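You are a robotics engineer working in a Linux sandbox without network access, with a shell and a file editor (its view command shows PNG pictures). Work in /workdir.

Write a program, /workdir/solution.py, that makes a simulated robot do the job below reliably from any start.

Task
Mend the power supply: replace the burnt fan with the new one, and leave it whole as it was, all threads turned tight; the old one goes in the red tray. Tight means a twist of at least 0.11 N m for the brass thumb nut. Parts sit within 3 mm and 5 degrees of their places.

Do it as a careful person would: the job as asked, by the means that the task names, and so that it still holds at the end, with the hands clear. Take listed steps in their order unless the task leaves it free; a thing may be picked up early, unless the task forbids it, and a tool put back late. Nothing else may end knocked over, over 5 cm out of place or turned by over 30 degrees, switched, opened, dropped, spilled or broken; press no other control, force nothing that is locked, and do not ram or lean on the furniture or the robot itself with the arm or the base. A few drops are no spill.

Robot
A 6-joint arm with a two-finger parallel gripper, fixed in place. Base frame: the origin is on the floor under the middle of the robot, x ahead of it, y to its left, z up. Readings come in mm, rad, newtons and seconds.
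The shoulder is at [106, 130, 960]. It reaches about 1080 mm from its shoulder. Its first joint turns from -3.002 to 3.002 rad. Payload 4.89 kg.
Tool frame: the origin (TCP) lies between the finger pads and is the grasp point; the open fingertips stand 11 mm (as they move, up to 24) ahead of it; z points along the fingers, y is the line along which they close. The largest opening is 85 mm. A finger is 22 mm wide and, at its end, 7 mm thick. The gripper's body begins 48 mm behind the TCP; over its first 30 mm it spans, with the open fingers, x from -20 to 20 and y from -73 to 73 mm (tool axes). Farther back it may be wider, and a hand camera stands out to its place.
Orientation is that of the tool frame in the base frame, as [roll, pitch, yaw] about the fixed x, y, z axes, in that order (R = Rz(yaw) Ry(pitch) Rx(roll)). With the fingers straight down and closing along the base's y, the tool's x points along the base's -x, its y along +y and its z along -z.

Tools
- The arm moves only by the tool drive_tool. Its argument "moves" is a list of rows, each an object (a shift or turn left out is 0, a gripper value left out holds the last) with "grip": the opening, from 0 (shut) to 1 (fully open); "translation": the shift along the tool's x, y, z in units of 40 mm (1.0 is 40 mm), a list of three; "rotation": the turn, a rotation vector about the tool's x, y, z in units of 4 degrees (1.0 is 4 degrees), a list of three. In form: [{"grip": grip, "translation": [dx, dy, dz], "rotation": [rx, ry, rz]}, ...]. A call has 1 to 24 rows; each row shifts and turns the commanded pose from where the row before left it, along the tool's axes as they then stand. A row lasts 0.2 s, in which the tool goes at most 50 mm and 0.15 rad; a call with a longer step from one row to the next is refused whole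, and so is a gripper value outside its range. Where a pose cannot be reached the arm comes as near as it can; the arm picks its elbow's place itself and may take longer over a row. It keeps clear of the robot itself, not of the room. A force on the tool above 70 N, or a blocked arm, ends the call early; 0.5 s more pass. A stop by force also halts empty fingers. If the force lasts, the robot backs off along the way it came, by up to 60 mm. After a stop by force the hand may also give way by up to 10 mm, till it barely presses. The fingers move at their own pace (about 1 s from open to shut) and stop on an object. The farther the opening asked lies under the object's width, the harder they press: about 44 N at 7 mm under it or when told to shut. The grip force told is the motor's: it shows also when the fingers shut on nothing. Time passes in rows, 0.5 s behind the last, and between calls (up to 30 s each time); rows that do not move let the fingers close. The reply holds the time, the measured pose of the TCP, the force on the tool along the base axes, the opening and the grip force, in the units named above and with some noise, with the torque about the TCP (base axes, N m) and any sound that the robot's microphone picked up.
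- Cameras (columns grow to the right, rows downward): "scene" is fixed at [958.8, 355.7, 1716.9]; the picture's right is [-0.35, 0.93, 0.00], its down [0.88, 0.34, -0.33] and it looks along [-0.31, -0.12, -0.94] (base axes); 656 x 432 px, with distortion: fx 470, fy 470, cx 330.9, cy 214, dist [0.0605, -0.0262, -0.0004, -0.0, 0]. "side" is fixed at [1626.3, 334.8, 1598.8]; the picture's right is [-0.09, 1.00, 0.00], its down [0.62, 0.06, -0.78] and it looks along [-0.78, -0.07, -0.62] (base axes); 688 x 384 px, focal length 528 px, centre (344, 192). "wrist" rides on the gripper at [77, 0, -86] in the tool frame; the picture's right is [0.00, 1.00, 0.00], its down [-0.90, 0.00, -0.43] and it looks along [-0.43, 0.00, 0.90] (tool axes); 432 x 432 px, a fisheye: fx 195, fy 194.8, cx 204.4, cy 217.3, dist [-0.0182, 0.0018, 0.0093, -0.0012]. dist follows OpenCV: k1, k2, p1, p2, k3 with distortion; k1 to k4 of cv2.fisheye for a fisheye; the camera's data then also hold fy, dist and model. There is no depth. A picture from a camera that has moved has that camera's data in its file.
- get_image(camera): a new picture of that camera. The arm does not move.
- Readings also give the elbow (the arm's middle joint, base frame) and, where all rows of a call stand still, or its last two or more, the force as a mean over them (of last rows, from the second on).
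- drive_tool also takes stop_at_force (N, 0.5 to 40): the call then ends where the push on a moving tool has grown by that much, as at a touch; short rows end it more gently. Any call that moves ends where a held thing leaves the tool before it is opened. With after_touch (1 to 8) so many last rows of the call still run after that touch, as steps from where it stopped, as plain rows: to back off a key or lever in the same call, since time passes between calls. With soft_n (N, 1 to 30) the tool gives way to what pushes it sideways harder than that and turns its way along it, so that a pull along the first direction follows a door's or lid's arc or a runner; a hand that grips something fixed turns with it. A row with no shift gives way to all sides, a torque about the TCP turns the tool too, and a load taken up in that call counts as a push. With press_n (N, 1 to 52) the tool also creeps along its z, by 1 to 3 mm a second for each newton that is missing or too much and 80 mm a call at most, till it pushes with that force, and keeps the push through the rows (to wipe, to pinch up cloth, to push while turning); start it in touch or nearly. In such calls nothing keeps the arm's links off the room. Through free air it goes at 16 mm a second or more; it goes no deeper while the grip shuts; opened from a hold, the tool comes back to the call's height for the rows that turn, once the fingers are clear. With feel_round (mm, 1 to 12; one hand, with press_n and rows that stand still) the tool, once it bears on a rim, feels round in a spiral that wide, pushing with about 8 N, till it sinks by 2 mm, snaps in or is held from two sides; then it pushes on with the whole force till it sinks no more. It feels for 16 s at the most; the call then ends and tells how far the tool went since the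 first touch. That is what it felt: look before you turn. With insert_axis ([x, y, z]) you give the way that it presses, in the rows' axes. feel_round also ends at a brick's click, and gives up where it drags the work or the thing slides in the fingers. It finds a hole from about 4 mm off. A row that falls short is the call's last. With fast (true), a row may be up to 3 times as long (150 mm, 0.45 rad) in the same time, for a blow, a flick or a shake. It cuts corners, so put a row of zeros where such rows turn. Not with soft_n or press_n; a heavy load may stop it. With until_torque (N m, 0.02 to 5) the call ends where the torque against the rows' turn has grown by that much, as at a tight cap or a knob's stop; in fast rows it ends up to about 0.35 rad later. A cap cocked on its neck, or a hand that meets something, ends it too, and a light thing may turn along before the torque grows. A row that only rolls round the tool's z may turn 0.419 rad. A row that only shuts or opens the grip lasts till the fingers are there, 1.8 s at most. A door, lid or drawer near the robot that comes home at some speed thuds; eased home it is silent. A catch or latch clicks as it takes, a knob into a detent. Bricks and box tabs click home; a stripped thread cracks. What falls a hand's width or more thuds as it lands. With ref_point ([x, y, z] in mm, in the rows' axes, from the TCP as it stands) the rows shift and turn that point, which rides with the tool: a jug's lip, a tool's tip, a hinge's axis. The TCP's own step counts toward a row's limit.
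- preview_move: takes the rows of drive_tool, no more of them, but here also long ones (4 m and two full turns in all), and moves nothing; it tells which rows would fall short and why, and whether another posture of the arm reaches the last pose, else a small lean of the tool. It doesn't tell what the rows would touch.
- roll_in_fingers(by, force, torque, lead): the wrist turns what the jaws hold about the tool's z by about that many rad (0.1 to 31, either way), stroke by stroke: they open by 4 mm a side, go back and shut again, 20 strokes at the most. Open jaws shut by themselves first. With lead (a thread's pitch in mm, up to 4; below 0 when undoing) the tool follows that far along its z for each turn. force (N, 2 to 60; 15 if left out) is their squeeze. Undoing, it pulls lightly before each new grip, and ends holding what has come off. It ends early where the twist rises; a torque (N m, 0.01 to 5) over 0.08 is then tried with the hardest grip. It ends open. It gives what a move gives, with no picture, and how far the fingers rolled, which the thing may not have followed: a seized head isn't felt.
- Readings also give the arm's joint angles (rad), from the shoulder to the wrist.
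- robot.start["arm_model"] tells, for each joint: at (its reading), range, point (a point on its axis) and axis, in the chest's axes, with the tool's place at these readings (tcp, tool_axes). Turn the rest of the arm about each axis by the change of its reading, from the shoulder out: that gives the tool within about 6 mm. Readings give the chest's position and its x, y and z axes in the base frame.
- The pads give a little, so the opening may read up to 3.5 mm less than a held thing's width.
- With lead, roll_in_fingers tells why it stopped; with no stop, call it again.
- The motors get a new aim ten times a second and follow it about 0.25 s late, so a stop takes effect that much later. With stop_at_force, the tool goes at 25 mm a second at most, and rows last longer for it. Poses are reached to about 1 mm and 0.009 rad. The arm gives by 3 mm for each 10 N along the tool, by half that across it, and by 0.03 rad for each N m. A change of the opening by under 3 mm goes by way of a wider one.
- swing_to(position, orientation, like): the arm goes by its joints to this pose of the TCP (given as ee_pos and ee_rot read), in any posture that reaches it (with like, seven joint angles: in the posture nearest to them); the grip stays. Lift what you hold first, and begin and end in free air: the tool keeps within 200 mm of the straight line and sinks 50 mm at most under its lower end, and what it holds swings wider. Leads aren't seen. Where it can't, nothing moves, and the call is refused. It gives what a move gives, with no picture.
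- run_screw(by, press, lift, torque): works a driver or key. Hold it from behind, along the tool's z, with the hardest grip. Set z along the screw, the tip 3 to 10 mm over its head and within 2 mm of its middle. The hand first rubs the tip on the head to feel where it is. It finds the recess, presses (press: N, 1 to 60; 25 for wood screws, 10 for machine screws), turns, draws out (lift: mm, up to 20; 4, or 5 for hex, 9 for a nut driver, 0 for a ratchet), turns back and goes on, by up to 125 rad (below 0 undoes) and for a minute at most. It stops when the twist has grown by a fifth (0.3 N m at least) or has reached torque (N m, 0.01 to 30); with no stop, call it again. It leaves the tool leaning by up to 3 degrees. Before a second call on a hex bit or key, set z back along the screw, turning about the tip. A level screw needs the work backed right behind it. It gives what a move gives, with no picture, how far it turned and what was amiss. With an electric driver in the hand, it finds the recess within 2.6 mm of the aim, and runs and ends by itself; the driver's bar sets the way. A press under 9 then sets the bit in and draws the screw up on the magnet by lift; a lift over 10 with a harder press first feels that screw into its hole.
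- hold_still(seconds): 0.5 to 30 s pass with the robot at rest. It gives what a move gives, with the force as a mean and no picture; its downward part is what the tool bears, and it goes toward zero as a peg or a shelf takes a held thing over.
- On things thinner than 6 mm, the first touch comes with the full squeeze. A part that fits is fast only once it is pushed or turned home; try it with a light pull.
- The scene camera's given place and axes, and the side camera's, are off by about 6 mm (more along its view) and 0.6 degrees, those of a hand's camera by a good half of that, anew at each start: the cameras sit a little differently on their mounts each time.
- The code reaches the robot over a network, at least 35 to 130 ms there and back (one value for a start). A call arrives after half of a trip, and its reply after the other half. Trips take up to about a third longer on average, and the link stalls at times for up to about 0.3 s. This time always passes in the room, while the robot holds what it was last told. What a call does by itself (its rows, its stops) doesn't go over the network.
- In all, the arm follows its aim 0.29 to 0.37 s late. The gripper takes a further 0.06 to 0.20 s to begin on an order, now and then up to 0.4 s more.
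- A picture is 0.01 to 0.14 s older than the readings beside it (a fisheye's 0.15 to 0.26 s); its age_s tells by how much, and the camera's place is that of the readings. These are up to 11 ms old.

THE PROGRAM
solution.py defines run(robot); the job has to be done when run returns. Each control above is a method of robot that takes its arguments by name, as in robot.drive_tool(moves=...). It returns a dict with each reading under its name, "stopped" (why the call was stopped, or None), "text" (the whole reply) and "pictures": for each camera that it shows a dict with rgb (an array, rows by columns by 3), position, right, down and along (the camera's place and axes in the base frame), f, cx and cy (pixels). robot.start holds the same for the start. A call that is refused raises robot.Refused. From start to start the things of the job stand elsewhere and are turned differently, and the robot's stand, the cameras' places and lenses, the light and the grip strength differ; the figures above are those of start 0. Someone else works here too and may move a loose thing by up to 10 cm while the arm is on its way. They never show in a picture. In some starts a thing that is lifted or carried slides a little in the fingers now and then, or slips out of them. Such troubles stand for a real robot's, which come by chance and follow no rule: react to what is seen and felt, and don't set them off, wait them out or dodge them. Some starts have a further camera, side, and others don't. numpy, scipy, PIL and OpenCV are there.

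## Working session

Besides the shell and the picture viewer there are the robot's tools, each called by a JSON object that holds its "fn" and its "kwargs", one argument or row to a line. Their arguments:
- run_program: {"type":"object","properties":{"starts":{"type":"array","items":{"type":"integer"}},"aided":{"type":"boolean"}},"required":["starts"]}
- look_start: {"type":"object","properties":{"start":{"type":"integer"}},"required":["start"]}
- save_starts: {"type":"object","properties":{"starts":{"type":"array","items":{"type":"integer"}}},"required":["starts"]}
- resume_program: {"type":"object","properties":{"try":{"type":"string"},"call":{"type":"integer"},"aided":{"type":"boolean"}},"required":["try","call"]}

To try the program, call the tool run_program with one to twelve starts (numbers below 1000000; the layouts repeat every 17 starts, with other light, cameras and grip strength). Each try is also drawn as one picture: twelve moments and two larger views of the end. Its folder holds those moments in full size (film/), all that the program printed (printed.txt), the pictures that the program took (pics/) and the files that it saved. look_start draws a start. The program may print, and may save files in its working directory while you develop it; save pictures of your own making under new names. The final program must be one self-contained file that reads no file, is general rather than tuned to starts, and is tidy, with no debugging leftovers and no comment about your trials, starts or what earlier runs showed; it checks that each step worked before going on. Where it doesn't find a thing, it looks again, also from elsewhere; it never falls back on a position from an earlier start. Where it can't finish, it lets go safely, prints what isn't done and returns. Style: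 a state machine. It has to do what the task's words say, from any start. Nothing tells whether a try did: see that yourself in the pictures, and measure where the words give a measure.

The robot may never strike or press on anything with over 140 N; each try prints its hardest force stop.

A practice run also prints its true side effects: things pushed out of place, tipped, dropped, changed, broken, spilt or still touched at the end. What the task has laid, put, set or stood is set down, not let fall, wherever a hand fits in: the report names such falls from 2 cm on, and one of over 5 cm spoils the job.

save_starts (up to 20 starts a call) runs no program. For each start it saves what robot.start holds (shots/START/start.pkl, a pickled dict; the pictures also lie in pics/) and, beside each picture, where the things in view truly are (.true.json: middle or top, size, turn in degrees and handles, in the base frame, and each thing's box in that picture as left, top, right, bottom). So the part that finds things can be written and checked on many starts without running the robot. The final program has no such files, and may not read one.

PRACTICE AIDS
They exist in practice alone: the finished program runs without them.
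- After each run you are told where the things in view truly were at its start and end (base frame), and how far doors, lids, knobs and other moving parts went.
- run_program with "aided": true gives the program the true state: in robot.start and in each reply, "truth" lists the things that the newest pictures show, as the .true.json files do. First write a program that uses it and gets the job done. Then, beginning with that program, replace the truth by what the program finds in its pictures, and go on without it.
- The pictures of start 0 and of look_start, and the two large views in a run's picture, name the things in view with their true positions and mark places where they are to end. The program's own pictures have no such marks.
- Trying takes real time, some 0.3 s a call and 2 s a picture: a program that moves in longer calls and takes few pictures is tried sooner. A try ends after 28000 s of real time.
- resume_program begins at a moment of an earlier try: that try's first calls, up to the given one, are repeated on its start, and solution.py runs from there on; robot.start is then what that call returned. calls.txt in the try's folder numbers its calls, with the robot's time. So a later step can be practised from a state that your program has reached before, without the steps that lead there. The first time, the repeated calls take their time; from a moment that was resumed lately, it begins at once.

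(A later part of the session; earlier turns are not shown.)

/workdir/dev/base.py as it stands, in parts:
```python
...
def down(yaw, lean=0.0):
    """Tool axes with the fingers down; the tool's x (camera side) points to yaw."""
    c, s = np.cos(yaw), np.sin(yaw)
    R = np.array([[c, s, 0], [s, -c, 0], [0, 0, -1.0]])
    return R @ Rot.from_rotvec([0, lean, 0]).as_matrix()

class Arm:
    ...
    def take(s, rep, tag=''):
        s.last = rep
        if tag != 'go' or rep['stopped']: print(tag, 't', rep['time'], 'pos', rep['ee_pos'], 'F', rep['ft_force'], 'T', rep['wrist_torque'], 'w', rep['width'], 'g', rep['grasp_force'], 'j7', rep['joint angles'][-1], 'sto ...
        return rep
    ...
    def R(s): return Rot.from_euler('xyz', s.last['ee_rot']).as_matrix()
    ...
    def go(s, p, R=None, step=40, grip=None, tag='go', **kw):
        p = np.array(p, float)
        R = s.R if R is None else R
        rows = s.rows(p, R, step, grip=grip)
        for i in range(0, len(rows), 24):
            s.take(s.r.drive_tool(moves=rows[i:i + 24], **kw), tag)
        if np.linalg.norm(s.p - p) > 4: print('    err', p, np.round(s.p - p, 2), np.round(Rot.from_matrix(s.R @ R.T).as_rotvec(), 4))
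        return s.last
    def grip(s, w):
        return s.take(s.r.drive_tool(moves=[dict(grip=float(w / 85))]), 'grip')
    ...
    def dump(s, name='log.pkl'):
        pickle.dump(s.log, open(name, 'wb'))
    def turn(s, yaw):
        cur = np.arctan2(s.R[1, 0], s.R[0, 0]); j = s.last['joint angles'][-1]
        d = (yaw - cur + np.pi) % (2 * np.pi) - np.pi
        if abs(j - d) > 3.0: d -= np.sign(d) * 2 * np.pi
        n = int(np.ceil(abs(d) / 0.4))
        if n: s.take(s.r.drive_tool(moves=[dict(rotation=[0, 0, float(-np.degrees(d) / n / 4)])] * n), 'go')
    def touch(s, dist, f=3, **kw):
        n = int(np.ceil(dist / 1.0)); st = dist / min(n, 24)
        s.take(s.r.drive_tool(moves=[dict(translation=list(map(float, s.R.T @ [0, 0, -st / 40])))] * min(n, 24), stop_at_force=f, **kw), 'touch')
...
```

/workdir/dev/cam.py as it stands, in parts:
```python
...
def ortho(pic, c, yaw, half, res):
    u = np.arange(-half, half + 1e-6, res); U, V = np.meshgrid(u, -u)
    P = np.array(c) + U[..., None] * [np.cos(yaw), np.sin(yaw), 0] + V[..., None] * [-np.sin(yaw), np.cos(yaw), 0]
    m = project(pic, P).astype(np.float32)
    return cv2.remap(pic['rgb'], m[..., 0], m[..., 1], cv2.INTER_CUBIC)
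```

View /workdir/v/a.png

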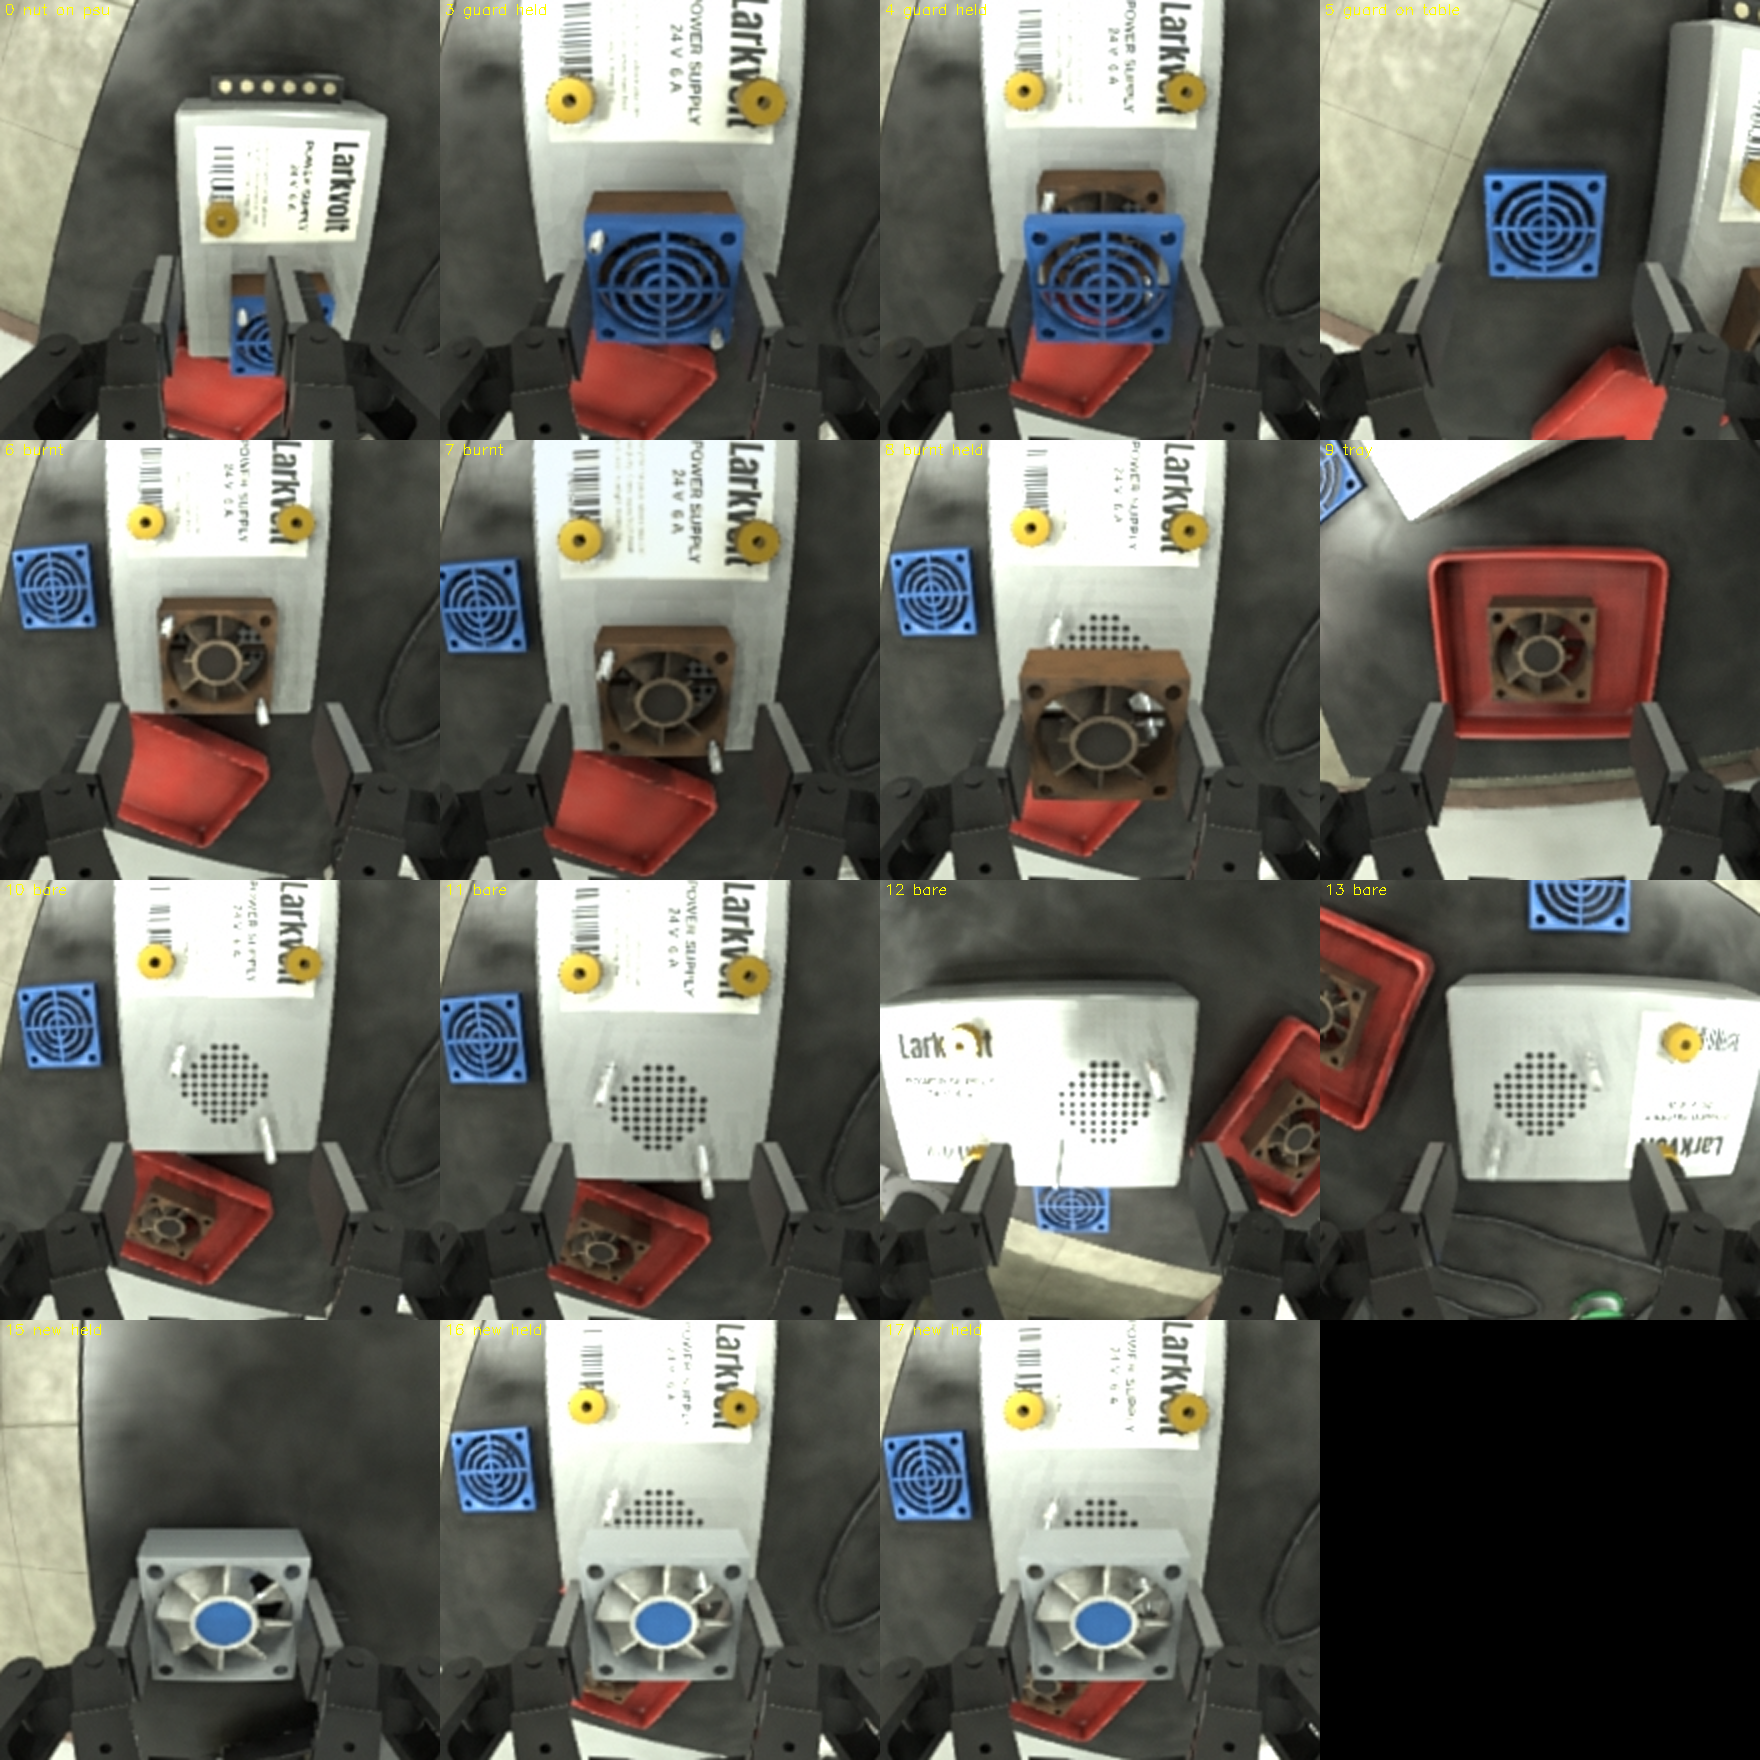

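```bash
cd /workdir; python3 - <<'E'
import sys; sys.path.insert(0,'dev')
from cam import *
L=pickle.load(open('runs/006_start0/log.pkl','rb'))
W=lambda i:L[i][1]['pictures']['wrist']
y=np.radians(-21)
S=[(5,[724,378,758],y,32),(7,[778.4,463.5,818],y,32),(11,[778.4,463.5,798],y,32),(14,[584,534,770],np.radians(-41),32),(7,[711,458,810],y,16),(9,[881,386,772],np.radians(-50),64)]
ims=[]
for i,c,yaw,h in S:
    im=ortho(W(i),c,yaw,h,h/256)[:512,:512,::-1].copy()
    for k in range(0,512,40): cv2.line(im,(k+16,0),(k+16,8),(0,255,255)); cv2.line(im,(0,k+16),(8,k+16),(0,255,255))
    ims.append(im)
cv2.imwrite('v/a.png',np.vstack([np.hstack(ims[r:r+3]) for r in range(0,len(ims),3)]))
for i in (5,7,11,14):
    l=L[i][2]; R=Rot.from_euler('xyz',l['ee_rot']).as_matrix(); w=W(i)
    print(R.T@(w['position']-l['ee_pos']), np.round(np.array([w['right'],w['down'],w['along']])@R,4).tolist(), w['age_s'])
E
```

```text
[ 77.91411956  -0.27522759 -87.1998522 ] [[0.0023, 1.0, -0.001], [-0.9032, 0.0017, -0.4293], [-0.4293, 0.0019, 0.9031]] 0.206
[ 78.27281376   0.1116741  -86.90008145] [[0.0012, 1.0001, -0.0019], [-0.9032, 0.0002, -0.4293], [-0.4293, 0.0022, 0.9031]] 0.181
[ 7.81547778e+01  5.57011279e-02 -8.66328321e+01] [[0.0008, 1.0, -0.0003], [-0.9023, 0.0006, -0.431], [-0.4311, 0.0006, 0.9023]] 0.201
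[ 78.03509043  -0.11984161 -86.81083054] [[0.0003, 1.0001, 0.0], [-0.9032, 0.0004, -0.4291], [-0.4292, 0.0002, 0.9032]] 0.19
```

View /workdir/v/a.png

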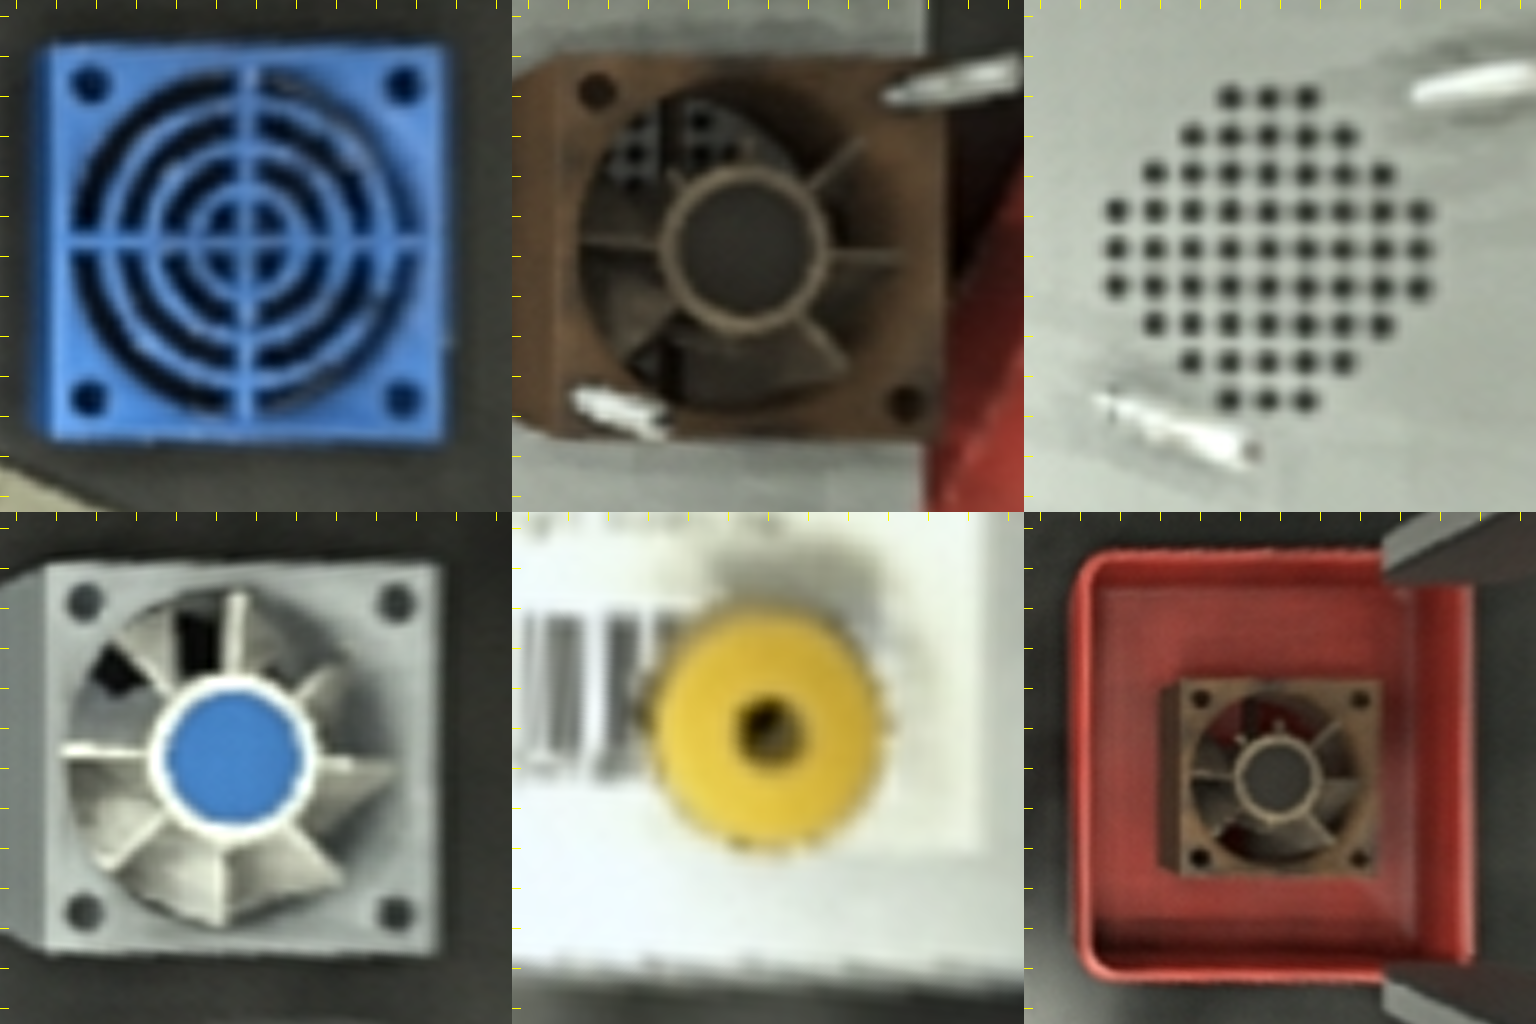

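```bash
cd /workdir
cat > dev/e5.py <<'E'
def run(robot):
    a = Arm(robot)
    known = {}
    def upd(rep, tag=''):
        for t in rep['truth']:
            if t['name'] in ('new fan', 'power supply module', 'blue fan guard') or (t['name'] == 'red tray' and 'top' in t):
                c = np.array(t.get('centre', t.get('top')))
                if t['name'] in known and np.linalg.norm(c - known[t['name']][0]) > 2 and not (tag == 'held' and t['name'] == 'new fan'): print('MOVED', tag, a.last['time'], t['name'], known[t['name']], c, t['yaw'])
                known[t['name']] = (c, np.radians(t['yaw']))
                if tag == 'held' and t['name'] == 'new fan':
                    print('INHAND', a.last['time'], np.round(a.R.T @ (c - a.p), 1), t['yaw'], t['tilt'], a.last['width'], a.last['grasp_force'])
    def shot(tag, cam='wrist'): upd(a.shot(cam, tag), tag)
    upd(robot.start)
    ez = np.array([0, 0, 1.])
    def near(y, ref): return y + np.round((ref - y) / (np.pi / 2)) * np.pi / 2
    c, y = known['blue fan guard']; c = c * [1, 1, 0]
    az = np.arctan2(c[1], c[0])
    y0 = near(y, az + np.pi)
    a.go(a.p * [1, 1, 0] + 1000 * ez)
    a.turn(az + np.pi)
    a.go(c * 0.85 + 980 * ez, down(az + np.pi)); shot('high')
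    for k in (0, 1, -1):
        c, y = known['blue fan guard']; c = c * [1, 1, 0]
        a.turn(y0 + k * np.pi / 2)
        a.go(c + 865 * ez, down(y0 + k * np.pi / 2)); a.take(robot.hold_still(seconds=0.5), 'go'); shot('guard')
    a.go(c + 890 * ez); a.turn(y0); shot('guard')
    f, y = known['new fan']; f = f * [1, 1, 0]; yf = near(y, np.arctan2(f[1], f[0]) + np.pi)
    a.go(f + 870 * ez, down(yf), grip=0.78); shot('new')
    f, y = known['new fan']; f = f * [1, 1, 0]; yf = near(y, np.arctan2(f[1], f[0]) + np.pi)
    a.go(f + 870 * ez, down(yf)); a.go(f + 805 * ez, down(yf)); shot('new')
    a.go(f + 776 * ez, down(yf), step=10); a.grip(0); shot('held')
    a.go(f + 800 * ez, down(yf), step=10); shot('held')
    a.go(f + 880 * ez, down(yf), step=20); shot('held')
    a.go(c + 880 * ez, down(y0), step=20); shot('held')
    a.go(f + 880 * ez, down(yf), step=20); shot('held')
    a.go(f + 790 * ez, down(yf), step=10, stop_at_force=5); shot('held')
    a.touch(18); a.grip(66); a.go(f + 860 * ez, down(yf)); shot('end')
    a.dump()
E
cat dev/base.py dev/e5.py > solution.py
```

```text
(no output)
```

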